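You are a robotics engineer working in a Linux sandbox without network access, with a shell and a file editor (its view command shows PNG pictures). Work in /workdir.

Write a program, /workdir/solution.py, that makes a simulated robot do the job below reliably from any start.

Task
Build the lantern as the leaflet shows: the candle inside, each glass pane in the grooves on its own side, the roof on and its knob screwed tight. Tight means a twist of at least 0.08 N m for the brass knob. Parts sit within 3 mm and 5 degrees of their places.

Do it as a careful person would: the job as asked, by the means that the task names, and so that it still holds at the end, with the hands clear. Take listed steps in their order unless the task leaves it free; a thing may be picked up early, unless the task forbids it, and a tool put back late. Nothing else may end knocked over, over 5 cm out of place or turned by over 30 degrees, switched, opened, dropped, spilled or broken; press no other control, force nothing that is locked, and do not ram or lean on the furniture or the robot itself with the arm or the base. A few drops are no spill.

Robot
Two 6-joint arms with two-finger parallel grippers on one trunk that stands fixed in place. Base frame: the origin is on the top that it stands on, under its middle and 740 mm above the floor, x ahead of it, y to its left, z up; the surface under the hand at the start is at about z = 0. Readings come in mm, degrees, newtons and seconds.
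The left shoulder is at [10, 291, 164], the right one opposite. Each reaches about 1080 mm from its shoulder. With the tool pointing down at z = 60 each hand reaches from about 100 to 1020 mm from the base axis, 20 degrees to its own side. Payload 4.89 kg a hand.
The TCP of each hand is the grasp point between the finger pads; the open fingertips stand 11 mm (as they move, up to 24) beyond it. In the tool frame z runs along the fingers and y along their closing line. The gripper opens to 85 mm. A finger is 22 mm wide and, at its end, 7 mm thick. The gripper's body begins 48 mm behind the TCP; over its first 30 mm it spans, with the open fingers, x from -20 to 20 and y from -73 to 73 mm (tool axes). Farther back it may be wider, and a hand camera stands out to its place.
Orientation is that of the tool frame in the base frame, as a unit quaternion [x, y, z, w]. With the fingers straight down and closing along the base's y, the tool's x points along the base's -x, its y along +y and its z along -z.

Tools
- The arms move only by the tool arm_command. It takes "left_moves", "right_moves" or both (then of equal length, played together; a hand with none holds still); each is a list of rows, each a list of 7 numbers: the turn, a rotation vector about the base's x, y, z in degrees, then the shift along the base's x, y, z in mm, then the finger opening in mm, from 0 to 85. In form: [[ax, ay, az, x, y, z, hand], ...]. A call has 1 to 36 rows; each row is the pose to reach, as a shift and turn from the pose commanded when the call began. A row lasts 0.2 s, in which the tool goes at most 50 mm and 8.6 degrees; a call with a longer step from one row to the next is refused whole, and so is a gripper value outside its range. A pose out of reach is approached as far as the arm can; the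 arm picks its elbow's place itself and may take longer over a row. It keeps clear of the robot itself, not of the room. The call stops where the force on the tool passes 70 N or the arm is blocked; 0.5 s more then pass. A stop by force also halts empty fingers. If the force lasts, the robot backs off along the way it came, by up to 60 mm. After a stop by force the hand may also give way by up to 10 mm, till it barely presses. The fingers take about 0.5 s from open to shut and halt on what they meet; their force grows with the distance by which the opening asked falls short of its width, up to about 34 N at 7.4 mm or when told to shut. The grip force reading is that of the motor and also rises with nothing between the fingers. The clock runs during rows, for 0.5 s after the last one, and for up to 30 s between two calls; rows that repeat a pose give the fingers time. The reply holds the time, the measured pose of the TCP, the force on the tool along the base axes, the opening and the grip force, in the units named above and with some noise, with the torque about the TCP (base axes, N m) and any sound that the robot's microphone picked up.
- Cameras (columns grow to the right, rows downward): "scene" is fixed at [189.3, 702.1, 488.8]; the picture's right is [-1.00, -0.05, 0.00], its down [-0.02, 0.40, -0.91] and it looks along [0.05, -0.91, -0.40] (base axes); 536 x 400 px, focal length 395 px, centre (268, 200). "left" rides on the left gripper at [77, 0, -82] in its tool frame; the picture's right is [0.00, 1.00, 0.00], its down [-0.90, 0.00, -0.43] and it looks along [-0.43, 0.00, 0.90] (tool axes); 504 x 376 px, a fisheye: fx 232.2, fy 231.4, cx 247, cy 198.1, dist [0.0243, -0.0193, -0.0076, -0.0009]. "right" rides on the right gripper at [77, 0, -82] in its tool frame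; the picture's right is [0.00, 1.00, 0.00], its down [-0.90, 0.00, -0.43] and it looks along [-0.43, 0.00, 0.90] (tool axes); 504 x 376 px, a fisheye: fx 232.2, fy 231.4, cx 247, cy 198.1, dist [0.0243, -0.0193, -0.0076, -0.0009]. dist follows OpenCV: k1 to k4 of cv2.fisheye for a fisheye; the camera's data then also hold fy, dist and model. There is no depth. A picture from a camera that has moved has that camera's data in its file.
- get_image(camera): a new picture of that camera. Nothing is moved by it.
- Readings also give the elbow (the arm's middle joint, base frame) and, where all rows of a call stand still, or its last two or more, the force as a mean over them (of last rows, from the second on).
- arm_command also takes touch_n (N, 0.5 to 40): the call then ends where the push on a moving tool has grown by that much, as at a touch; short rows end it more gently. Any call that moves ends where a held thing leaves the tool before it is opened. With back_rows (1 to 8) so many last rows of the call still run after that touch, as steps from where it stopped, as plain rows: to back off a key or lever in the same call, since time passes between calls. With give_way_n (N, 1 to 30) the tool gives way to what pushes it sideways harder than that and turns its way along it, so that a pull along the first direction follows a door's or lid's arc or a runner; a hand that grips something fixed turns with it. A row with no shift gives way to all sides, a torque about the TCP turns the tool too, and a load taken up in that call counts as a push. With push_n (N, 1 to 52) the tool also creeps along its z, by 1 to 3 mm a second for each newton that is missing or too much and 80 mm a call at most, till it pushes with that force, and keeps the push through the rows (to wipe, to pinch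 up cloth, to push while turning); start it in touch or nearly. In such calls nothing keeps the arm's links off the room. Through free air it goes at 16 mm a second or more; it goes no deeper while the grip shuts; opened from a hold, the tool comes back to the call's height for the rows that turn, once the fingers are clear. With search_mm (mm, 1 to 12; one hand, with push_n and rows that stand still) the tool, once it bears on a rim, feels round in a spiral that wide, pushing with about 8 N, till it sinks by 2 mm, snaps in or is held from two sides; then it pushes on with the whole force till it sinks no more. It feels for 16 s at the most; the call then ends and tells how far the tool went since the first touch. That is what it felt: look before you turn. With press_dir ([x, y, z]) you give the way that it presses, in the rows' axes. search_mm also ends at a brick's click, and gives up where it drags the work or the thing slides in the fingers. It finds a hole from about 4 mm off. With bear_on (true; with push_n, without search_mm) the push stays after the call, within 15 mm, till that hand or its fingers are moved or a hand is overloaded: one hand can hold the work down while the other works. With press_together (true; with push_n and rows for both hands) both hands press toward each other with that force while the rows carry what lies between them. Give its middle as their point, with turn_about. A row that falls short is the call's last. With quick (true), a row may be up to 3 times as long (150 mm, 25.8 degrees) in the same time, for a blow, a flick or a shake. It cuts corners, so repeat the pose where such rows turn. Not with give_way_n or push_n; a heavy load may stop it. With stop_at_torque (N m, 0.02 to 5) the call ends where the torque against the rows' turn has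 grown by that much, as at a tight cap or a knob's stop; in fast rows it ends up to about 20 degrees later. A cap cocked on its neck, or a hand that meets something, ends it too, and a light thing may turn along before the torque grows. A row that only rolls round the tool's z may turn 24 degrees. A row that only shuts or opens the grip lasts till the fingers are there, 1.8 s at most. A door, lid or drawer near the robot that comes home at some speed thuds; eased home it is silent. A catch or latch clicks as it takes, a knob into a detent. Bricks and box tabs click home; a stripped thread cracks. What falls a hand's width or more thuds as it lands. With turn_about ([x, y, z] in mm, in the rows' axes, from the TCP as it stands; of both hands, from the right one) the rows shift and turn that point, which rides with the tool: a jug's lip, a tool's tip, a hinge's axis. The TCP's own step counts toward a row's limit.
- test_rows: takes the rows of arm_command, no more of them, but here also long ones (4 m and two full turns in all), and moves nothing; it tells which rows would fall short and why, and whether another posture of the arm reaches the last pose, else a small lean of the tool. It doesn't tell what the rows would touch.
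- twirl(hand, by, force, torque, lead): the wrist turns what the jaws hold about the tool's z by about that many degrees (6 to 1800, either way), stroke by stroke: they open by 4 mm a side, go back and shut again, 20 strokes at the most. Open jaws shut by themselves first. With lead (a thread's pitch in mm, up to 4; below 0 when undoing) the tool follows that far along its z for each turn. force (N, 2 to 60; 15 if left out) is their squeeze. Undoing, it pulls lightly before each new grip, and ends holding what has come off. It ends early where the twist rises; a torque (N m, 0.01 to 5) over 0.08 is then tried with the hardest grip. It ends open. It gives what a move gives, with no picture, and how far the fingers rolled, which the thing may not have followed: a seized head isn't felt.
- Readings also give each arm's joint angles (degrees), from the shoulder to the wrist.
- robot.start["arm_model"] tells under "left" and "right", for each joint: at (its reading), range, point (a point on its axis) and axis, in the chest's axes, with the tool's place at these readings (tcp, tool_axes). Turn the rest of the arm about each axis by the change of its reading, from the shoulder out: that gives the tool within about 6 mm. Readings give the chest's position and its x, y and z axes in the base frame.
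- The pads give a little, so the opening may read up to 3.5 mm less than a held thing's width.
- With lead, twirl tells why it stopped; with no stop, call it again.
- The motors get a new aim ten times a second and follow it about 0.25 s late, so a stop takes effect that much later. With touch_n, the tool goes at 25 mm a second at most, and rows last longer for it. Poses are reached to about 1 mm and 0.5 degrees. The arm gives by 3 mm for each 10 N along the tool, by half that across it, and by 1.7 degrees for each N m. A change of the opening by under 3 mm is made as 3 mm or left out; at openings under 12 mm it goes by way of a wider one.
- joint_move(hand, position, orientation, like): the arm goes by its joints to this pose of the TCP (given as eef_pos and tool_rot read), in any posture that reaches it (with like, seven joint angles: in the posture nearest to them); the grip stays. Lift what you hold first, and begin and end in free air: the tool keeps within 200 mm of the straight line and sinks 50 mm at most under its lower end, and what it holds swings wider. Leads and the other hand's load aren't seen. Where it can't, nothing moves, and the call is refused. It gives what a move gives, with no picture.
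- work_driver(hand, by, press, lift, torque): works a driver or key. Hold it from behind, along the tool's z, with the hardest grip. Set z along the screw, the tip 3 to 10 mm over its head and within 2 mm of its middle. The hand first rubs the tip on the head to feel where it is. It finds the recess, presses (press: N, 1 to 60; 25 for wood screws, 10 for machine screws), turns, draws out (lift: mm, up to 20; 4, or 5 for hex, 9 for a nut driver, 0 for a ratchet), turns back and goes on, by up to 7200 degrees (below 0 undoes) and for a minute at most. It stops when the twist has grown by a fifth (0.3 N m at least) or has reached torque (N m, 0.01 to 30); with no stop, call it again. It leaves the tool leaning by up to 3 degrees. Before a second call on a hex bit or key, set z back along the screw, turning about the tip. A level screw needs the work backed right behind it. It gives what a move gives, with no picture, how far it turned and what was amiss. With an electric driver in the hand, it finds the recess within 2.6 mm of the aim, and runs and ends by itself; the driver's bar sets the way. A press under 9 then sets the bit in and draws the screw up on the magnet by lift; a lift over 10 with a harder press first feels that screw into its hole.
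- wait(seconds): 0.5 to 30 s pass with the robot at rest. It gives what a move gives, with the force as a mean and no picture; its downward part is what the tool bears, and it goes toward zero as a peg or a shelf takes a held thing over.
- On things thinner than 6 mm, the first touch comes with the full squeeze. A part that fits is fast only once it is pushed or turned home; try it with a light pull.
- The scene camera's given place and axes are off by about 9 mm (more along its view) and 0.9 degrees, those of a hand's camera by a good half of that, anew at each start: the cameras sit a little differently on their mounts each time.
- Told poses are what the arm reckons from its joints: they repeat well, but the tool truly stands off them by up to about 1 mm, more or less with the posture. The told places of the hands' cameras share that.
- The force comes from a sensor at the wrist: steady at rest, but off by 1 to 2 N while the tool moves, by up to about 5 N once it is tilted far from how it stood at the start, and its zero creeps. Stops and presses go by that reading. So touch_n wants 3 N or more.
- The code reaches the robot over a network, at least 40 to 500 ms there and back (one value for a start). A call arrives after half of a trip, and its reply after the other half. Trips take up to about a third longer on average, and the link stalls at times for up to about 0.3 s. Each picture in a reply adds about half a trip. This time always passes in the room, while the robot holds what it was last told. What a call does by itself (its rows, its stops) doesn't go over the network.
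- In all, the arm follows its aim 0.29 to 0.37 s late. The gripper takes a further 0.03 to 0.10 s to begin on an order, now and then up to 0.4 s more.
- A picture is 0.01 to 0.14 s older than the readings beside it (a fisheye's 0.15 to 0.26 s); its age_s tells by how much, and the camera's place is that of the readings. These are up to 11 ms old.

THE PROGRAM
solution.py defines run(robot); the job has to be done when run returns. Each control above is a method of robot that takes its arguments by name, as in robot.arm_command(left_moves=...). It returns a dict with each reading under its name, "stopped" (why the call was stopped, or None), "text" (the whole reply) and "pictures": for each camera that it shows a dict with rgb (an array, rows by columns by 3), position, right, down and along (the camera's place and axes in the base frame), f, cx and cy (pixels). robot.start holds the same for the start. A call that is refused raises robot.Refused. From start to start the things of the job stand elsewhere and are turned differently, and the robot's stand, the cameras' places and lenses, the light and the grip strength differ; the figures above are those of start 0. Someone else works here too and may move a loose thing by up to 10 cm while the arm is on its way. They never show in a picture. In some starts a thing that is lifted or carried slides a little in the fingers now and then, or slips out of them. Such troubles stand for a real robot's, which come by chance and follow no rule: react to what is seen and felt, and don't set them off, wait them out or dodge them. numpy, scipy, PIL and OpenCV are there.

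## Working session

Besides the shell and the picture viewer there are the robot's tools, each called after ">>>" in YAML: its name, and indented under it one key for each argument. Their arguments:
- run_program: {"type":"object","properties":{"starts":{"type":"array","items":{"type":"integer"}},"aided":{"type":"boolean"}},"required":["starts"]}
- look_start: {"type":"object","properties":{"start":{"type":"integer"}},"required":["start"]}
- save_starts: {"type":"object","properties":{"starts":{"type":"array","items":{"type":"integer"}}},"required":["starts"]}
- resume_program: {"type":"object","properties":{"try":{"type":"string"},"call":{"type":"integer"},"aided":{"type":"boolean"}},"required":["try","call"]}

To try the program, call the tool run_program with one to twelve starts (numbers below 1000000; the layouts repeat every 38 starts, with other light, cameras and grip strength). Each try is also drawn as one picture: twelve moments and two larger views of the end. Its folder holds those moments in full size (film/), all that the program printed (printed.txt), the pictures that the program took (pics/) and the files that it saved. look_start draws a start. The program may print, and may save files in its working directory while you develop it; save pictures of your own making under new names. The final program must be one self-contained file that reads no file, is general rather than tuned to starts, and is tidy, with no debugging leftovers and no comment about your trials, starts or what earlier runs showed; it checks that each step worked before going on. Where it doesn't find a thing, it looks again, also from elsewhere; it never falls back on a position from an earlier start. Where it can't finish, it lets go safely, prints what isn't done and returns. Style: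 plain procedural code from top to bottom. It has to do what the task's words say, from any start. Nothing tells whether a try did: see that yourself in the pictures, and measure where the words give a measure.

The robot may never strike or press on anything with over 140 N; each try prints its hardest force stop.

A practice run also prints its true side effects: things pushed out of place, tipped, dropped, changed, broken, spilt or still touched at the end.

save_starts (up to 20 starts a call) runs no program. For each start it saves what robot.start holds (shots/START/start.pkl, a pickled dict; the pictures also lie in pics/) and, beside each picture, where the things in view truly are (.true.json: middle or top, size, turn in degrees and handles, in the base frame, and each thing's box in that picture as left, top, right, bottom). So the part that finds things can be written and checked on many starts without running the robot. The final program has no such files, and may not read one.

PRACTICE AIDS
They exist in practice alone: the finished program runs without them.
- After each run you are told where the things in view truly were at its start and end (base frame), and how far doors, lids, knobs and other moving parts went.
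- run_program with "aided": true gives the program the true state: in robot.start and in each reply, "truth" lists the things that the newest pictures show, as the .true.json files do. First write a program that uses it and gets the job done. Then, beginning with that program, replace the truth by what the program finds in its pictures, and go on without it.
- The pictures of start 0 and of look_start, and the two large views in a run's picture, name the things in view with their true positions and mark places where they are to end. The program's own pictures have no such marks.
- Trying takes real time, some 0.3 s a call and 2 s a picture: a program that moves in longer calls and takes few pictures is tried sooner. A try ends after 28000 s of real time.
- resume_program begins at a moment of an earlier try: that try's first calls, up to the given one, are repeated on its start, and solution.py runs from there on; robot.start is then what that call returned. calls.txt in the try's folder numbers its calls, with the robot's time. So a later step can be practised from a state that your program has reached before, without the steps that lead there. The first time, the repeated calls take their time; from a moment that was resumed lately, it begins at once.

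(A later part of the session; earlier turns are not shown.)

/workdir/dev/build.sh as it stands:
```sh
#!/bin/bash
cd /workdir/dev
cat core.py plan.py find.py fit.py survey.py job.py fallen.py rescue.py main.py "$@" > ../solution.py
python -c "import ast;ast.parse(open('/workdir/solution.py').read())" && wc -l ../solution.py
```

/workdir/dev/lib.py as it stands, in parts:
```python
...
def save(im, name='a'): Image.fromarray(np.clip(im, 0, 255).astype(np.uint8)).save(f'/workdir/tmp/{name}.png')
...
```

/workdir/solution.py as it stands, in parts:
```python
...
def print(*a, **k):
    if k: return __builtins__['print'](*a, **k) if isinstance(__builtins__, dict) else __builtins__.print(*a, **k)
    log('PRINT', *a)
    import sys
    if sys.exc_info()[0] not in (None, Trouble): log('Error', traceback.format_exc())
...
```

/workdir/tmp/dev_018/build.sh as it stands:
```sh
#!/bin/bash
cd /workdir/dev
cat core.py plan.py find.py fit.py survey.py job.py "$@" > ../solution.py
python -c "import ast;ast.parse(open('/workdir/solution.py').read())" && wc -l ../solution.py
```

```bash
cd /workdir; grep -E "PRINT|TAKE|STOP|PICK|DRAG|HAND OVER|handed|picked|END|ODD" runs/074_start259/log.txt | cut -c1-200; cd dev; ./build.sh; cd ..; awk 'length>125' solution.py | wc -l; python -m pyflakes solution.py 2>&1 | head; grep -nE "log\(|pickle|truth|open\(" solution.py | head
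```

```text
[19] DRAG post 3
[25] PRINT At the post 3: the post 3 had to be pushed into the open.
[42]   ODD {'name': 'grooved post', 'centre': [172.0, 32.0, 8.0], 'size': [16.0, 16.0, 130.0], 'yaw': -98.0, 'tilt': 90, 'foot_top_z': [0.0, 16.0]}
[60]   ODD {'name': 'grooved post', 'centre': [172.0, 32.0, 8.0], 'size': [16.0, 16.0, 130.0], 'yaw': -98.0, 'tilt': 90, 'foot_top_z': [0.0, 16.0]}
[82] PICK post 3 tilt 90.0
[91]   picked True l t644.6 p[171.6, 31.5, 55.9] F[0.2, -0.1, -0.3] T[0.01, 0.03, 0.0] gap 16.0
[91] HAND OVER l t644.6 p[171.6, 31.5, 55.9] F[0.2, -0.1, -0.3] T[0.01, 0.03, 0.0] gap 16.0 [-0.   18.46 65.  ] y-90.00 l[  0.  -57.3]
[121]   handed r t696.8 p[396.4, -9.0, 394.3] F[-0.6, 0.0, 0.5] T[-0.02, -0.11, 0.03] gap 16.0
[138] TAKE post 4 cpu 151
[178] TAKE red pane cpu 153
[220] TAKE yellow pane cpu 155
[264] TAKE green pane cpu 157
[301] TAKE blue pane cpu 158
[344] TAKE roof cpu 160
[378] TAKE knob cpu 162
[450] STOP twirl the twist at the wrist rose to the torque asked for
[453] END ok True
1926 ../solution.py
0
python3.13: No module named pyflakes
276:    grain = sample(np.log(rgb.mean(2) + 8), pixels, cv2.INTER_CUBIC)
532:        tones = np.log(np.dstack([rgb.mean(2), rgb[..., 0] / rgb[..., 1], rgb[..., 2] / rgb[..., 1]]))
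694:        return np.log(rgb + 6) @ np.float32([-1, 2, -1])
696:        return -np.log((rgb[..., 0] + 6) / (rgb[..., 1] + 6)) - 0.2 * np.log(rgb.mean(2) + 6)
702:    return sign * np.log((rgb[..., channel] + 20) / (rgb[..., 1] + 20))
767:    light, pixels = np.log(view["rgb"].astype(np.float32) + 20), project(view, points)
803:        light = np.log(view["rgb"].astype(np.float32).mean(2) + 6)
1492:    light = gaussian_filter1d(sample(np.log(view["rgb"].astype(np.float32).mean(2) + 6), project(view, strip)), 1.5)
1526:    warmth = np.log(view["rgb"].astype(np.float32) + 10) @ np.float32([1, 0, -1])
1535:    light = sample(np.log(view["rgb"].astype(np.float32).mean(2) + 10), project(view, grid))
```

View /workdir/runs/074_start259/film.png

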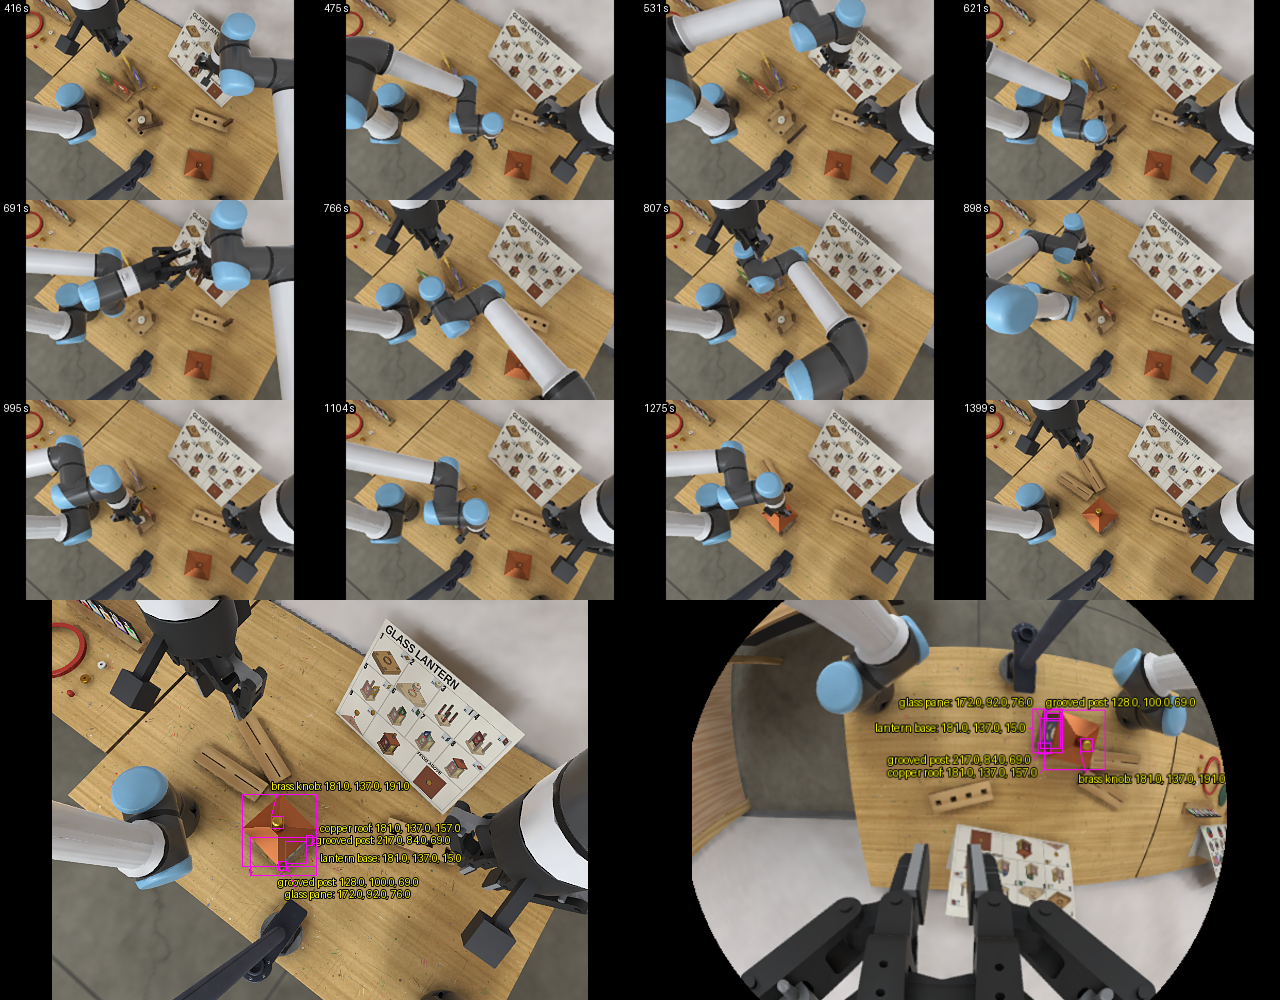

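```bash
cd /workdir; python - <<'EOF'
import ast, re, collections
src = open('solution.py').read(); tree = ast.parse(src)
loads = collections.Counter(n.id for n in ast.walk(tree) if isinstance(n, ast.Name) and isinstance(n.ctx, ast.Load))
top = []
for n in tree.body:
    if isinstance(n, (ast.FunctionDef, ast.ClassDef)): top.append(n.name)
    elif isinstance(n, ast.Assign): top += [m.id for t in n.targets for m in ast.walk(t) if isinstance(m, ast.Name)]
    elif isinstance(n, (ast.Import, ast.ImportFrom)): top += [a.asname or a.name for a in n.names]
print('unused', [t for t in top if not loads[t]], 'twice', [t for t, c in collections.Counter(top).items() if c > 1])
for f in tree.body:
    if isinstance(f, ast.FunctionDef):
        st = {n.id for n in ast.walk(f) if isinstance(n, ast.Name) and isinstance(n.ctx, ast.Store)} | {a.arg for a in f.args.args}
        ld = {n.id for n in ast.walk(f) if isinstance(n, ast.Name) and isinstance(n.ctx, ast.Load)}
        if st - ld - {'_'}: print(f.name, st - ld)
print([l for l in src.splitlines() if l.lstrip().startswith('#') and '-----' not in l])
EOF
cp solution.py tmp/clean_075.py
```

```text
unused ['run'] twice []
['# What is known of the robot and the table; begin() fills it in.', '# Blocks around each kind of thing: half its length, half its width, its lowest and its highest z.', '# The camera stand between the arms: its plate, its pole and its round foot.', '# Where a part is gripped, at which turns of the hand, how wide it is there and how far the fingers open for it.', '# How deep it goes in, from how high its place is looked at, the force of a touch, the step of a search,', '# and how far above its seat it counts as in.', '# Leeways for look_at_load(), and the offsets that are tried when a part does not go in at once.']
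```

>>> run_program:
  starts: [324,325,326,327,328,329,330,331,332,333,334,335]
  aided: false

```text
start 324: the program ran to its end; ended at 1035 s after 519 calls; force stops 0; side effects: none; picture: runs/075_start324/film.png
truly, at the start (base frame, mm): lantern base middle [388.0, 39.0, 15.0], turned 81.0 degrees; grooved post middle [388.0, -107.0, 71.0], turned 98.0 degrees; grooved post middle [395.0, -154.0, 71.0], turned -172.0 degrees; grooved post middle [402.0, -202.0, 71.0], turned 98.0 degrees; grooved post middle [408.0, -249.0, 71.0], turned -172.0 degrees; battery candle middle [253.0, -93.0, 17.0], turned -168.0 degrees; glass pane middle [108.0, 119.0, 60.0], turned -99.0 degrees; glass pane middle [420.0, 290.0, 60.0], turned -94.0 degrees; glass pane middle [125.0, 232.0, 60.0], turned -99.0 degrees; glass pane middle [415.0, 176.0, 60.0], turned -94.0 degrees; copper roof middle [137.0, -227.0, 32.0], turned -50.0 degrees; brass knob middle [511.0, -345.0, 13.0], turned -167.0 degrees; pane holder middle [417.0, 233.0, 10.0], turned -94.0 degrees; lantern leaflet middle [618.0, -57.0, 133.0], turned -87.0 degrees; post holder middle [398.0, -178.0, 11.0], turned -82.0 degrees; pane holder middle [115.0, 176.0, 10.0], turned -99.0 degrees
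truly, at the end (base frame, mm): lantern base middle [387.0, 39.0, 15.0], turned 80.0 degrees; grooved post middle [335.0, 2.0, 69.0], turned -9.0 degrees; grooved post middle [350.0, 91.0, 69.0], turned -100.0 degrees; grooved post middle [424.0, -13.0, 69.0], turned 81.0 degrees; glass pane middle [343.0, 47.0, 76.0], turned -99.0 degrees; glass pane middle [379.0, -5.0, 76.0], turned 171.0 degrees; copper roof middle [387.0, 39.0, 157.0], turned -9.0 degrees; brass knob middle [387.0, 39.0, 191.0], turned -141.0 degrees
The lantern is built and its knob is tight.

start 325: the program ran to its end; ended at 1013 s after 549 calls; force stops 0; side effects: none; picture: runs/075_start325/film.png
truly, at the start (base frame, mm): lantern base middle [425.0, -12.0, 15.0], turned 155.0 degrees; grooved post middle [407.0, -192.0, 71.0], turned 92.0 degrees; grooved post middle [409.0, -240.0, 71.0], turned -178.0 degrees; grooved post middle [410.0, -288.0, 71.0], turned 92.0 degrees; grooved post middle [412.0, -336.0, 71.0], turned -178.0 degrees; battery candle middle [159.0, -145.0, 17.0], turned -72.0 degrees; glass pane middle [236.0, 121.0, 60.0], turned -72.0 degrees; glass pane middle [409.0, 291.0, 60.0], turned -120.0 degrees; glass pane middle [201.0, 230.0, 60.0], turned -72.0 degrees; glass pane middle [354.0, 191.0, 60.0], turned -120.0 degrees; copper roof middle [234.0, -261.0, 32.0], turned -96.0 degrees; brass knob middle [210.0, -47.0, 13.0], turned -12.0 degrees; pane holder middle [382.0, 241.0, 10.0], turned -120.0 degrees; lantern leaflet middle [636.0, 19.0, 133.0], turned -91.0 degrees; post holder middle [410.0, -264.0, 11.0], turned -88.0 degrees; pane holder middle [218.0, 175.0, 10.0], turned -72.0 degrees
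truly, at the end (base frame, mm): lantern base middle [425.0, -11.0, 15.0], turned 146.0 degrees; grooved post middle [363.0, -23.0, 69.0], turned -33.0 degrees; grooved post middle [413.0, 51.0, 69.0], turned -124.0 degrees; grooved post middle [488.0, 1.0, 69.0], turned 147.0 degrees; grooved post middle [437.0, -74.0, 69.0], turned 56.0 degrees; battery candle middle [425.0, -12.0, 39.0], turned -76.0 degrees; glass pane middle [463.0, -36.0, 76.0], turned 56.0 degrees; glass pane middle [451.0, 26.0, 76.0], turned 146.0 degrees; glass pane middle [388.0, 14.0, 76.0], turned 56.0 degrees; glass pane middle [400.0, -48.0, 76.0], turned 146.0 degrees; copper roof middle [425.0, -11.0, 157.0], turned -33.0 degrees; brass knob middle [425.0, -11.0, 191.0], turned -14.0 degrees
The lantern is built and its knob is tight.

start 326: the program ran to its end; ended at 1568 s after 819 calls; force stops 0; side effects: none; picture: runs/075_start326/film.png
truly, at the start (base frame, mm): lantern base middle [197.0, 63.0, 15.0], turned 173.0 degrees; grooved post middle [387.0, -119.0, 71.0], turned 99.0 degrees; grooved post middle [395.0, -166.0, 71.0], turned -171.0 degrees; grooved post middle [403.0, -213.0, 71.0], turned 99.0 degrees; grooved post middle [410.0, -261.0, 71.0], turned -171.0 degrees; battery candle middle [384.0, 13.0, 17.0], turned -100.0 degrees; glass pane middle [262.0, 214.0, 60.0], turned -74.0 degrees; glass pane middle [349.0, 254.0, 60.0], turned -91.0 degrees; glass pane middle [231.0, 323.0, 60.0], turned -74.0 degrees; glass pane middle [351.0, 139.0, 60.0], turned -91.0 degrees; copper roof middle [217.0, -110.0, 32.0], turned -171.0 degrees; brass knob middle [485.0, 245.0, 13.0], turned 125.0 degrees; lantern leaflet middle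 [611.0, -10.0, 133.0], turned -92.0 degrees; pane holder middle [350.0, 197.0, 10.0], turned -91.0 degrees; post holder middle [399.0, -190.0, 11.0], turned -81.0 degrees; pane holder middle [245.0, 268.0, 10.0], turned -74.0 degrees
truly, at the end (base frame, mm): lantern base middle [198.0, 64.0, 15.0], turned 162.0 degrees; grooved post middle [254.0, 94.0, 69.0], turned 163.0 degrees; grooved post middle [168.0, 121.0, 69.0], turned -108.0 degrees; grooved post middle [141.0, 35.0, 69.0], turned -17.0 degrees; grooved post middle [227.0, 8.0, 69.0], turned 72.0 degrees; glass pane middle [211.0, 108.0, 76.0], turned 162.0 degrees; glass pane middle [154.0, 78.0, 76.0], turned 72.0 degrees; glass pane middle [184.0, 21.0, 76.0], turned 163.0 degrees; copper roof middle [197.0, 65.0, 157.0], turned 163.0 degrees; brass knob middle [197.0, 65.0, 191.0], turned 3.0 degrees
At the knob: the right arm stopped: stopped in row 5 (right hand): the held thing left the tool; the commanded pose is now the measured one.
At the knob: the knob had to be turned over.
At the knob: the left arm stopped: stopped in row 17 (left hand): the held thing left the tool; the commanded pose is now the measured one.
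At the knob: the knob had to be turned over.
The lantern is built and its knob is tight.

start 327: the program ran to its end; ended at 1040 s after 566 calls; force stops 0; side effects: none; picture: runs/075_start327/film.png
truly, at the start (base frame, mm): lantern base middle [222.0, -4.0, 15.0], turned 96.0 degrees; grooved post middle [421.0, -128.0, 71.0], turned 101.0 degrees; grooved post middle [430.0, -175.0, 71.0], turned -169.0 degrees; grooved post middle [439.0, -222.0, 71.0], turned 101.0 degrees; grooved post middle [449.0, -269.0, 71.0], turned -169.0 degrees; battery candle middle [338.0, -8.0, 17.0], turned -139.0 degrees; glass pane middle [256.0, 173.0, 60.0], turned -103.0 degrees; glass pane middle [428.0, 206.0, 60.0], turned -85.0 degrees; glass pane middle [281.0, 284.0, 60.0], turned -103.0 degrees; glass pane middle [440.0, 92.0, 60.0], turned -85.0 degrees; copper roof middle [145.0, -178.0, 32.0], turned -33.0 degrees; brass knob middle [107.0, 124.0, 13.0], turned -16.0 degrees; lantern leaflet middle [605.0, -101.0, 133.0], turned -91.0 degrees; pane holder middle [434.0, 149.0, 10.0], turned -85.0 degrees; post holder middle [435.0, -199.0, 11.0], turned -79.0 degrees; pane holder middle [267.0, 229.0, 10.0], turned -103.0 degrees
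truly, at the end (base frame, mm): lantern base middle [221.0, -4.0, 15.0], turned 96.0 degrees; grooved post middle [172.0, 36.0, 69.0], turned -83.0 degrees; grooved post middle [182.0, -53.0, 69.0], turned 6.0 degrees; glass pane middle [177.0, -9.0, 76.0], turned 96.0 degrees; copper roof middle [221.0, -4.0, 157.0], turned 97.0 degrees; brass knob middle [221.0, -4.0, 191.0], turned -4.0 degrees
The lantern is built and its knob is tight.

start 328: the program ran to its end; ended at 1191 s after 579 calls; force stops 0; side effects: none; picture: runs/075_start328/film.png
truly, at the start (base frame, mm): lantern base middle [255.0, -22.0, 15.0], turned 39.0 degrees; grooved post middle [394.0, -143.0, 71.0], turned 94.0 degrees; grooved post middle [397.0, -191.0, 71.0], turned -176.0 degrees; grooved post middle [400.0, -238.0, 71.0], turned 94.0 degrees; grooved post middle [403.0, -286.0, 71.0], turned -176.0 degrees; battery candle middle [396.0, 11.0, 17.0], turned 34.0 degrees; glass pane middle [132.0, 157.0, 60.0], turned -115.0 degrees; glass pane middle [403.0, 250.0, 60.0], turned -89.0 degrees; glass pane middle [181.0, 260.0, 60.0], turned -115.0 degrees; glass pane middle [407.0, 136.0, 60.0], turned -89.0 degrees; copper roof middle [257.0, -306.0, 32.0], turned -54.0 degrees; brass knob middle [397.0, -81.0, 13.0], turned 179.0 degrees; lantern leaflet middle [594.0, 16.0, 133.0], turned -96.0 degrees; pane holder middle [405.0, 193.0, 10.0], turned -89.0 degrees; post holder middle [398.0, -214.0, 11.0], turned -86.0 degrees
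truly, at the end (base frame, mm): lantern base middle [254.0, -21.0, 15.0], turned 36.0 degrees; grooved post middle [264.0, 42.0, 69.0], turned -143.0 degrees; grooved post middle [317.0, -30.0, 69.0], turned 126.0 degrees; grooved post middle [192.0, -11.0, 69.0], turned -53.0 degrees; glass pane middle [291.0, 7.0, 76.0], turned 126.0 degrees; glass pane middle [228.0, 16.0, 76.0], turned -143.0 degrees; glass pane middle [219.0, -48.0, 76.0], turned 127.0 degrees; copper roof middle [255.0, -20.0, 157.0], turned -53.0 degrees; brass knob middle [255.0, -20.0, 191.0], turned 40.0 degrees
The lantern is built and its knob is tight.

start 329: the program ran to its end; ended at 1056 s after 540 calls; force stops 0; side effects: none; picture: runs/075_start329/film.png
truly, at the start (base frame, mm): lantern base middle [140.0, 59.0, 15.0], turned 92.0 degrees; grooved post middle [390.0, -136.0, 71.0], turned 89.0 degrees; grooved post middle [389.0, -184.0, 71.0], turned 179.0 degrees; grooved post middle [389.0, -232.0, 71.0], turned 89.0 degrees; grooved post middle [388.0, -280.0, 71.0], turned 179.0 degrees; battery candle middle [181.0, -78.0, 17.0], turned -46.0 degrees; glass pane middle [165.0, 225.0, 60.0], turned -129.0 degrees; glass pane middle [367.0, 332.0, 60.0], turned -60.0 degrees; glass pane middle [236.0, 314.0, 60.0], turned -129.0 degrees; glass pane middle [427.0, 235.0, 60.0], turned -60.0 degrees; copper roof middle [66.0, -204.0, 32.0], turned -86.0 degrees; brass knob middle [389.0, 1.0, 13.0], turned 72.0 degrees; lantern leaflet middle [631.0, 76.0, 133.0], turned -88.0 degrees; post holder middle [389.0, -208.0, 11.0], turned -91.0 degrees; pane holder middle [397.0, 284.0, 10.0], turned -60.0 degrees; pane holder middle [200.0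, 270.0, 10.0], turned -129.0 degrees
truly, at the end (base frame, mm): lantern base middle [139.0, 59.0, 15.0], turned 92.0 degrees; grooved post middle [186.0, 16.0, 69.0], turned 93.0 degrees; grooved post middle [183.0, 106.0, 69.0], turned -178.0 degrees; grooved post middle [93.0, 102.0, 69.0], turned -88.0 degrees; grooved post middle [96.0, 12.0, 69.0], turned 2.0 degrees; battery candle middle [139.0, 59.0, 39.0], turned -44.0 degrees; glass pane middle [141.0, 14.0, 76.0], turned 2.0 degrees; glass pane middle [184.0, 61.0, 76.0], turned -88.0 degrees; glass pane middle [137.0, 104.0, 76.0], turned 2.0 degrees; glass pane middle [94.0, 58.0, 76.0], turned -88.0 degrees; copper roof middle [139.0, 59.0, 157.0], turned 3.0 degrees; brass knob middle [139.0, 59.0, 191.0], turned 76.0 degrees
The lantern is built and its knob is tight.

start 330: the program ran to its end; ended at 995 s after 536 calls; force stops 0; side effects: none; picture: runs/075_start330/film.png
truly, at the start (base frame, mm): lantern base middle [326.0, -20.0, 15.0], turned -165.0 degrees; grooved post middle [381.0, -143.0, 71.0], turned 99.0 degrees; grooved post middle [388.0, -191.0, 71.0], turned -171.0 degrees; grooved post middle [396.0, -238.0, 71.0], turned 99.0 degrees; grooved post middle [404.0, -285.0, 71.0], turned -171.0 degrees; battery candle middle [264.0, -141.0, 17.0], turned -93.0 degrees; glass pane middle [145.0, 193.0, 60.0], turned -114.0 degrees; glass pane middle [332.0, 307.0, 60.0], turned -103.0 degrees; glass pane middle [191.0, 297.0, 60.0], turned -114.0 degrees; glass pane middle [309.0, 195.0, 60.0], turned -103.0 degrees; copper roof middle [142.0, -8.0, 32.0], turned 95.0 degrees; brass knob middle [564.0, -196.0, 13.0], turned -9.0 degrees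; lantern leaflet middle [611.0, 62.0, 133.0], turned -77.0 degrees; post holder middle [392.0, -214.0, 11.0], turned -81.0 degrees; pane holder middle [320.0, 251.0, 10.0], turned -103.0 degrees
truly, at the end (base frame, mm): lantern base middle [326.0, -20.0, 15.0], turned -168.0 degrees; grooved post middle [291.0, -74.0, 69.0], turned 13.0 degrees; grooved post middle [379.0, -55.0, 69.0], turned 103.0 degrees; grooved post middle [360.0, 33.0, 69.0], turned -168.0 degrees; grooved post middle [272.0, 14.0, 69.0], turned -77.0 degrees; battery candle middle [325.0, -20.0, 39.0], turned -82.0 degrees; glass pane middle [336.0, -64.0, 76.0], turned -168.0 degrees; glass pane middle [369.0, -10.0, 76.0], turned 103.0 degrees; glass pane middle [281.0, -30.0, 76.0], turned 103.0 degrees; copper roof middle [326.0, -20.0, 157.0], turned -77.0 degrees; brass knob middle [326.0, -20.0, 191.0], turned -54.0 degrees
The lantern is built and its knob is tight.

start 331: the program ran to its end; ended at 1035 s after 534 calls; force stops 0; side effects: none; picture: runs/075_start331/film.png
truly, at the start (base frame, mm): lantern base middle [398.0, 82.0, 15.0], turned 99.0 degrees; grooved post middle [379.0, -39.0, 71.0], turned 109.0 degrees; grooved post middle [394.0, -84.0, 71.0], turned -161.0 degrees; grooved post middle [410.0, -130.0, 71.0], turned 109.0 degrees; grooved post middle [426.0, -175.0, 71.0], turned -161.0 degrees; battery candle middle [171.0, 83.0, 17.0], turned -27.0 degrees; glass pane middle [233.0, 212.0, 60.0], turned -85.0 degrees; glass pane middle [382.0, 339.0, 60.0], turned -93.0 degrees; glass pane middle [223.0, 326.0, 60.0], turned -85.0 degrees; glass pane middle [378.0, 225.0, 60.0], turned -93.0 degrees; copper roof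 middle [210.0, -223.0, 32.0], turned 76.0 degrees; brass knob middle [107.0, 41.0, 13.0], turned -94.0 degrees; lantern leaflet middle [599.0, 65.0, 133.0], turned -88.0 degrees; pane holder middle [380.0, 282.0, 10.0], turned -93.0 degrees; post holder middle [402.0, -107.0, 11.0], turned -71.0 degrees; pane holder middle [227.0, 269.0, 10.0], turned -85.0 degrees
truly, at the end (base frame, mm): lantern base middle [398.0, 83.0, 15.0], turned 99.0 degrees; grooved post middle [449.0, 46.0, 69.0], turned 100.0 degrees; grooved post middle [346.0, 120.0, 69.0], turned -80.0 degrees; grooved post middle [434.0, 135.0, 69.0], turned -171.0 degrees; grooved post middle [360.0, 31.0, 69.0], turned 10.0 degrees; battery candle middle [397.0, 83.0, 39.0], turned -18.0 degrees; glass pane middle [405.0, 38.0, 76.0], turned 10.0 degrees; glass pane middle [442.0, 91.0, 76.0], turned 100.0 degrees; glass pane middle [390.0, 128.0, 76.0], turned 10.0 degrees; glass pane middle [353.0, 76.0, 76.0], turned 99.0 degrees; copper roof middle [397.0, 83.0, 157.0], turned -170.0 degrees; brass knob middle [397.0, 83.0, 191.0], turned 96.0 degrees
The lantern is built and its knob is tight.

start 332: the program ran to its end; ended at 1174 s after 630 calls; force stops 0; side effects: none; picture: runs/075_start332/film.png
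truly, at the start (base frame, mm): lantern base middle [319.0, -15.0, 15.0], turned -1.0 degrees; grooved post middle [339.0, -141.0, 71.0], turned 102.0 degrees; grooved post middle [349.0, -188.0, 71.0], turned -168.0 degrees; grooved post middle [359.0, -235.0, 71.0], turned 102.0 degrees; grooved post middle [370.0, -282.0, 71.0], turned -168.0 degrees; battery candle middle [277.0, 123.0, 17.0], turned 23.0 degrees; glass pane middle [243.0, 233.0, 60.0], turned -85.0 degrees; glass pane middle [351.0, 310.0, 60.0], turned -88.0 degrees; glass pane middle [233.0, 346.0, 60.0], turned -85.0 degrees; glass pane middle [358.0, 196.0, 60.0], turned -88.0 degrees; copper roof middle [181.0, -247.0, 32.0], turned -143.0 degrees; brass knob middle [102.0, 0.0, 13.0], turned 112.0 degrees; lantern leaflet middle [538.0, 76.0, 133.0], turned -89.0 degrees; post holder middle [354.0, -212.0, 11.0], turned -78.0 degrees; pane holder middle [355.0, 253.0, 10.0], turned -88.0 degrees
truly, at the end (base frame, mm): lantern base middle [319.0, -14.0, 15.0], turned -2.0 degrees; grooved post middle [273.0, -58.0, 69.0], turned -1.0 degrees; grooved post middle [275.0, 32.0, 69.0], turned -92.0 degrees; glass pane middle [274.0, -13.0, 76.0], turned 88.0 degrees; copper roof middle [319.0, -14.0, 157.0], turned -91.0 degrees; brass knob middle [319.0, -14.0, 191.0], turned -39.0 degrees
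At the knob: the knob is not where it was.
At the knob: the right arm stopped: it fell short.
The lantern is built and its knob is tight.

start 333: the program ran to its end; ended at 1085 s after 528 calls; force stops 0; side effects: none; picture: runs/075_start333/film.png
truly, at the start (base frame, mm): lantern base middle [325.0, -51.0, 15.0], turned -73.0 degrees; grooved post middle [340.0, -204.0, 71.0], turned 92.0 degrees; grooved post middle [342.0, -251.0, 71.0], turned -178.0 degrees; grooved post middle [344.0, -299.0, 71.0], turned 92.0 degrees; grooved post middle [346.0, -347.0, 71.0], turned -178.0 degrees; battery candle middle [174.0, -185.0, 17.0], turned 109.0 degrees; glass pane middle [212.0, 174.0, 60.0], turned -85.0 degrees; glass pane middle [337.0, 292.0, 60.0], turned -85.0 degrees; glass pane middle [201.0, 288.0, 60.0], turned -85.0 degrees; glass pane middle [349.0, 178.0, 60.0], turned -85.0 degrees; copper roof middle [135.0, -75.0, 32.0], turned -169.0 degrees; brass knob middle [113.0, 170.0, 13.0], turned -105.0 degrees; lantern leaflet middle [566.0, 20.0, 133.0], turned -102.0 degrees; pane holder middle [343.0, 235.0, 10.0], turned -85.0 degrees; post holder middle [343.0, -275.0, 11.0], turned -88.0 degrees
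truly, at the end (base frame, mm): lantern base middle [326.0, -52.0, 15.0], turned -79.0 degrees; grooved post middle [273.0, -16.0, 69.0], turned -79.0 degrees; grooved post middle [361.0, 1.0, 69.0], turned -168.0 degrees; grooved post middle [290.0, -104.0, 69.0], turned 11.0 degrees; grooved post middle [378.0, -87.0, 69.0], turned 101.0 degrees; battery candle middle [325.0, -51.0, 39.0], turned 120.0 degrees; glass pane middle [334.0, -96.0, 76.0], turned 11.0 degrees; glass pane middle [370.0, -43.0, 76.0], turned 101.0 degrees; glass pane middle [317.0, -7.0, 76.0], turned 11.0 degrees; glass pane middle [281.0, -61.0, 76.0], turned 101.0 degrees; copper roof middle [326.0, -52.0, 157.0], turned -78.0 degrees; brass knob middle [326.0, -52.0, 191.0], turned -92.0 degrees
The lantern is built and its knob is tight.

start 334: the program ran to its end; ended at 1138 s after 514 calls; force stops 0; side effects: none; picture: runs/075_start334/film.png
truly, at the start (base frame, mm): lantern base middle [259.0, 38.0, 15.0], turned -73.0 degrees; grooved post middle [414.0, -120.0, 71.0], turned 70.0 degrees; grooved post middle [398.0, -165.0, 71.0], turned 160.0 degrees; grooved post middle [381.0, -210.0, 71.0], turned 70.0 degrees; grooved post middle [365.0, -255.0, 71.0], turned 160.0 degrees; glass pane middle [219.0, 213.0, 60.0], turned -89.0 degrees; glass pane middle [395.0, 139.0, 60.0], turned -83.0 degrees; glass pane middle [216.0, 327.0, 60.0], turned -89.0 degrees; glass pane middle [412.0, 26.0, 60.0], turned -83.0 degrees; copper roof middle [202.0, -296.0, 32.0], turned -56.0 degrees; brass knob middle [247.0, -86.0, 13.0], turned -53.0 degrees; lantern leaflet middle [595.0, -42.0, 133.0], turned -87.0 degrees; post holder middle [389.0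, -188.0, 11.0], turned -110.0 degrees; pane holder middle [404.0, 83.0, 10.0], turned -83.0 degrees
truly, at the end (base frame, mm): lantern base middle [258.0, 37.0, 15.0], turned -81.0 degrees; grooved post middle [295.0, 89.0, 69.0], turned -172.0 degrees; grooved post middle [220.0, -14.0, 69.0], turned 10.0 degrees; grooved post middle [207.0, 75.0, 69.0], turned -81.0 degrees; glass pane middle [264.0, -7.0, 76.0], turned 9.0 degrees; glass pane middle [251.0, 82.0, 76.0], turned 9.0 degrees; glass pane middle [213.0, 31.0, 76.0], turned 99.0 degrees; copper roof middle [258.0, 38.0, 157.0], turned 9.0 degrees; brass knob middle [258.0, 38.0, 191.0], turned -102.0 degrees
The lantern is built and its knob is tight.

start 335: the program ran to its end; ended at 1035 s after 515 calls; force stops 0; side effects: none; picture: runs/075_start335/film.png
truly, at the start (base frame, mm): lantern base middle [180.0, 137.0, 15.0], turned 170.0 degrees; grooved post middle [370.0, -81.0, 71.0], turned 106.0 degrees; grooved post middle [382.0, -127.0, 71.0], turned -164.0 degrees; grooved post middle [395.0, -173.0, 71.0], turned 106.0 degrees; grooved post middle [408.0, -220.0, 71.0], turned -164.0 degrees; battery candle middle [251.0, -18.0, 17.0], turned -118.0 degrees; glass pane middle [248.0, 314.0, 60.0], turned -89.0 degrees; glass pane middle [382.0, 392.0, 60.0], turned -112.0 degrees; glass pane middle [246.0, 428.0, 60.0], turned -89.0 degrees; glass pane middle [341.0, 285.0, 60.0], turned -112.0 degrees; copper roof middle [169.0, -218.0, 32.0], turned 24.0 degrees; brass knob middle [370.0, 193.0, 13.0], turned -44.0 degrees; lantern leaflet middle [626.0, 25.0, 133.0], turned -102.0 degrees; post holder middle [389.0, -150.0, 11.0], turned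 -74.0 degrees; picture slat middle [415.0, 885.0, 54.0], turned -90.0 degrees; pane holder middle [362.0, 338.0, 10.0], turned -112.0 degrees
truly, at the end (base frame, mm): lantern base middle [181.0, 137.0, 15.0], turned 166.0 degrees; grooved post middle [127.0, 104.0, 69.0], turned -13.0 degrees; grooved post middle [215.0, 82.0, 69.0], turned 77.0 degrees; glass pane middle [170.0, 94.0, 76.0], turned 166.0 degrees; copper roof middle [181.0, 137.0, 157.0], turned -13.0 degrees; brass knob middle [181.0, 137.0, 191.0], turned -26.0 degrees
The lantern is built and its knob is tight.
```

```bash
cd /workdir; cmp solution.py tmp/clean_075.py && cmp solution.py runs/075_start324/solution.py && echo same; ls runs/075_start324/film; ls runs/075_start324/pics | tail -8; python - <<'EOF'
from PIL import Image
W = Image.new('RGB', (4*400, 3*300))
for k, s in enumerate(range(324, 336)):
    im = Image.open(f'runs/075_start{s}/film.png').convert('RGB').crop((52, 600, 588, 1000)).resize((400, 300), Image.LANCZOS)
    W.paste(im, (k % 4 * 400, k // 4 * 300))
W.save('tmp/ends075.png')
EOF
```

```text
same
00_0s.png
01_40s.png
02_64s.png
03_101s.png
04_173s.png
05_242s.png
06_299s.png
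07_415s.png
08_575s.png
09_756s.png
10_840s.png
11_1035s.png
544_right.json
544_right.png
548_right.json
548_right.png
557_right.json
557_right.png
566_right.json
566_right.png
```

View /workdir/tmp/ends075.png

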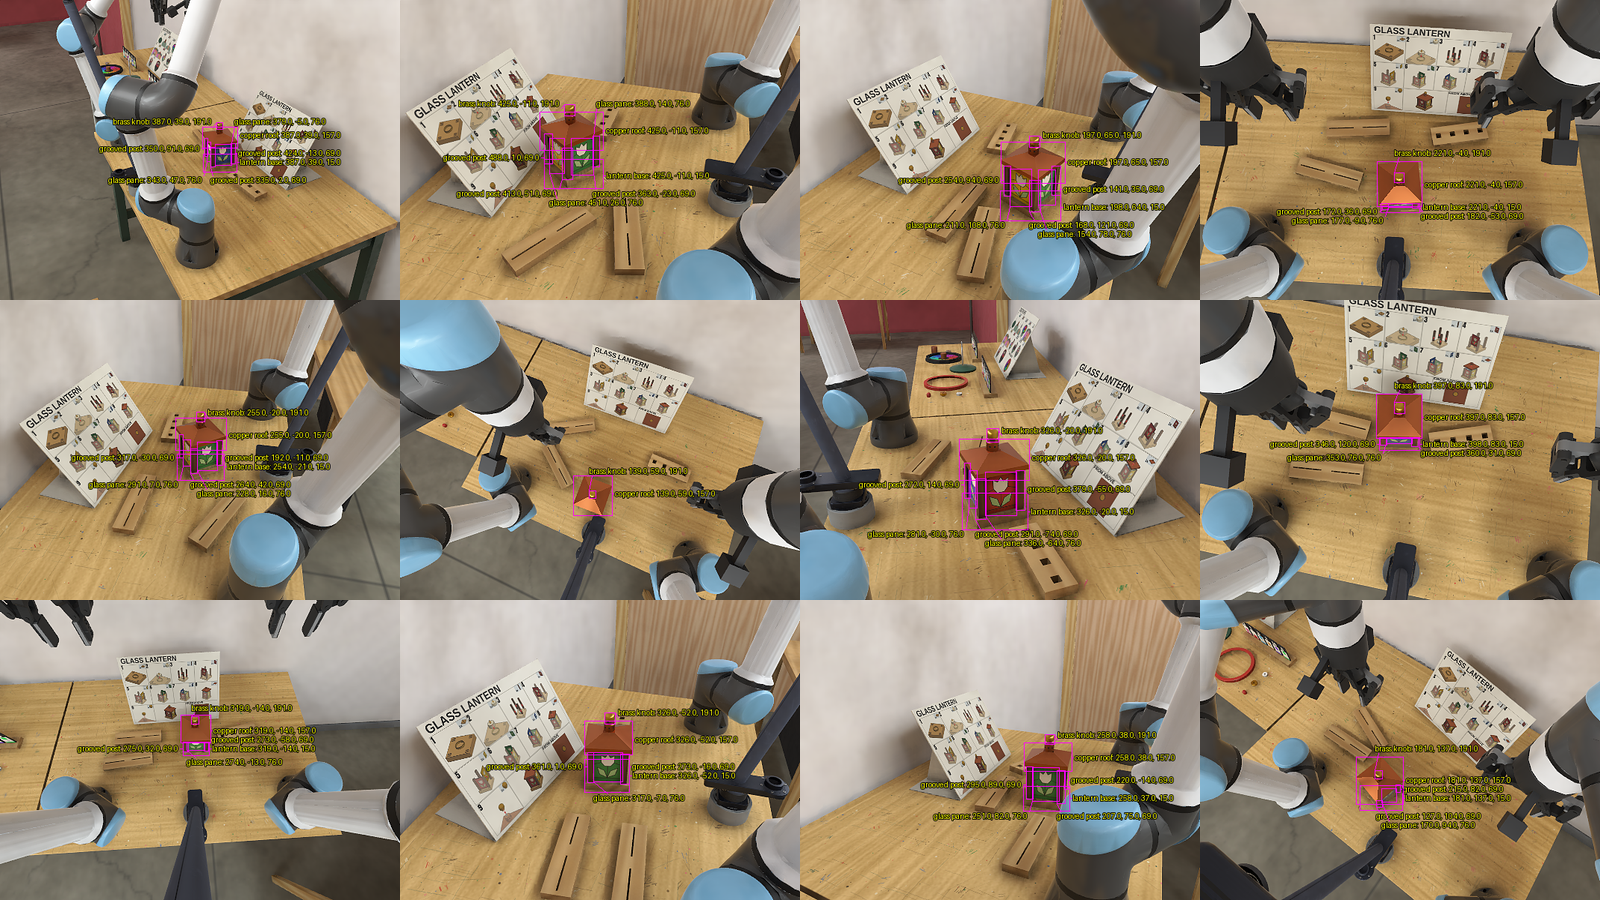

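View /workdir/runs/075_start332/film.png

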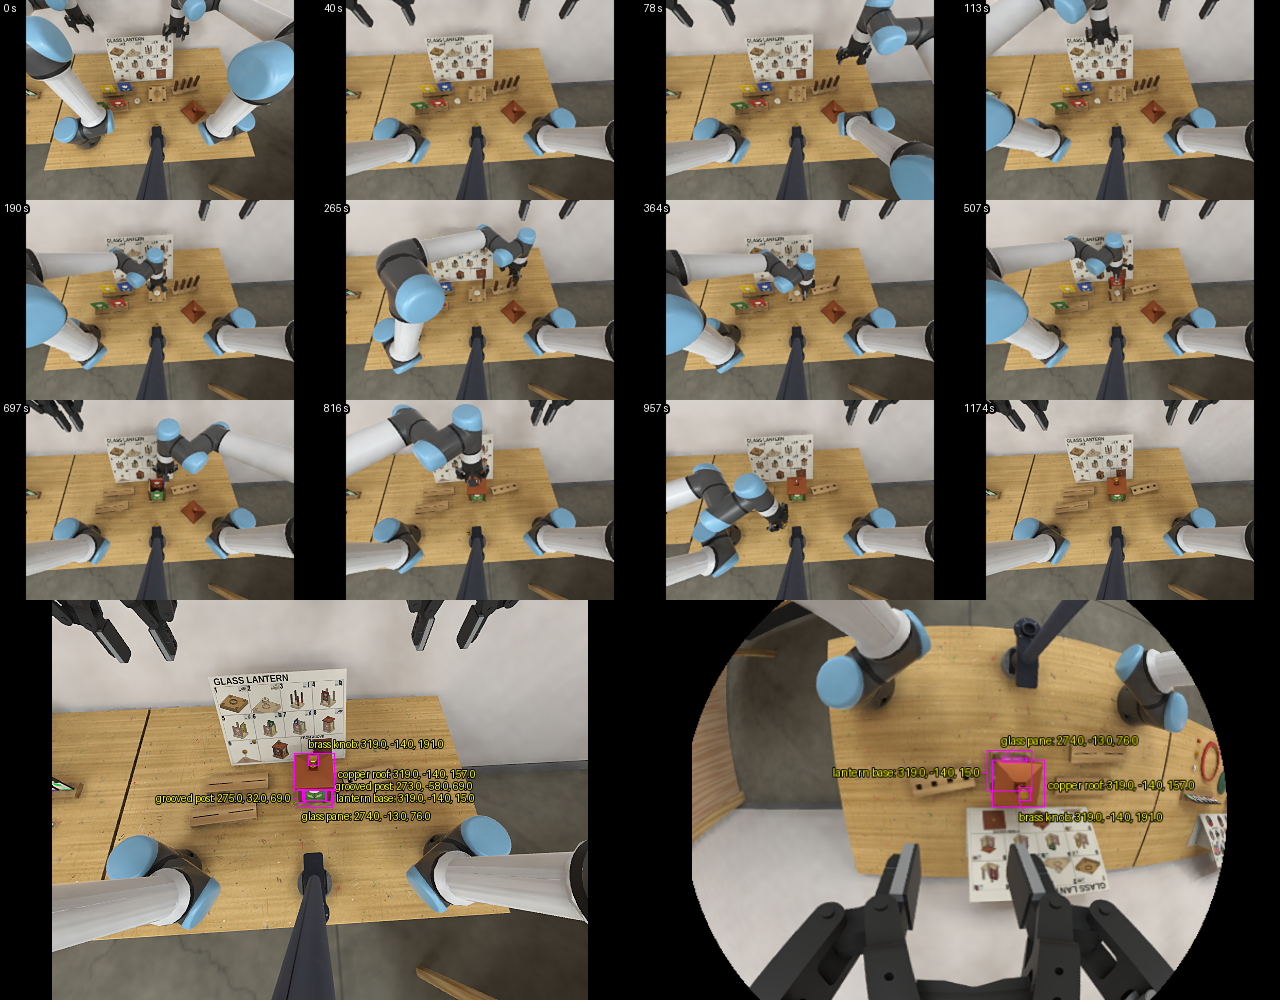

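View /workdir/runs/075_start326/film.png

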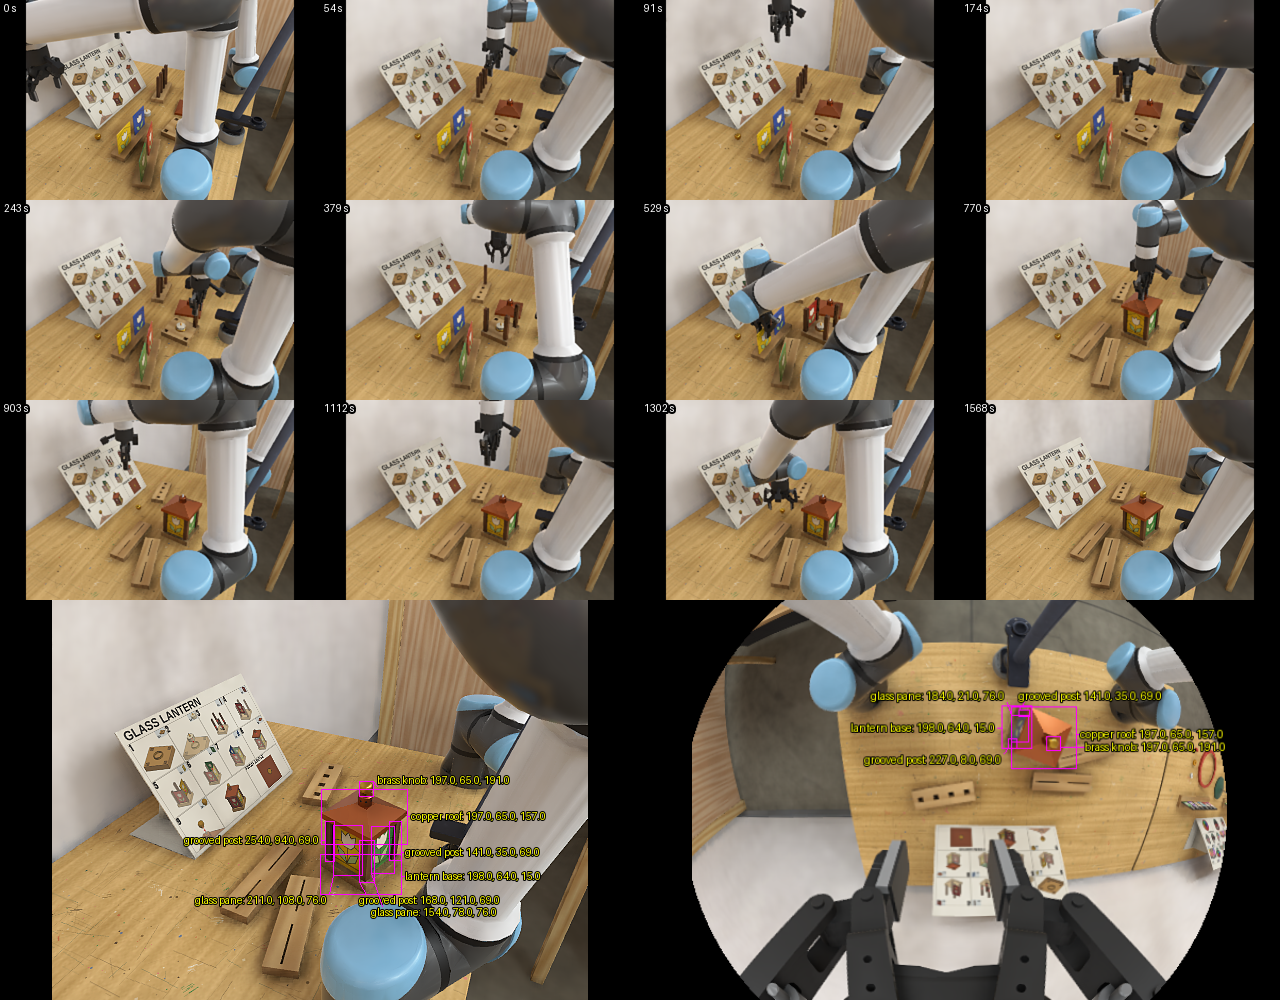

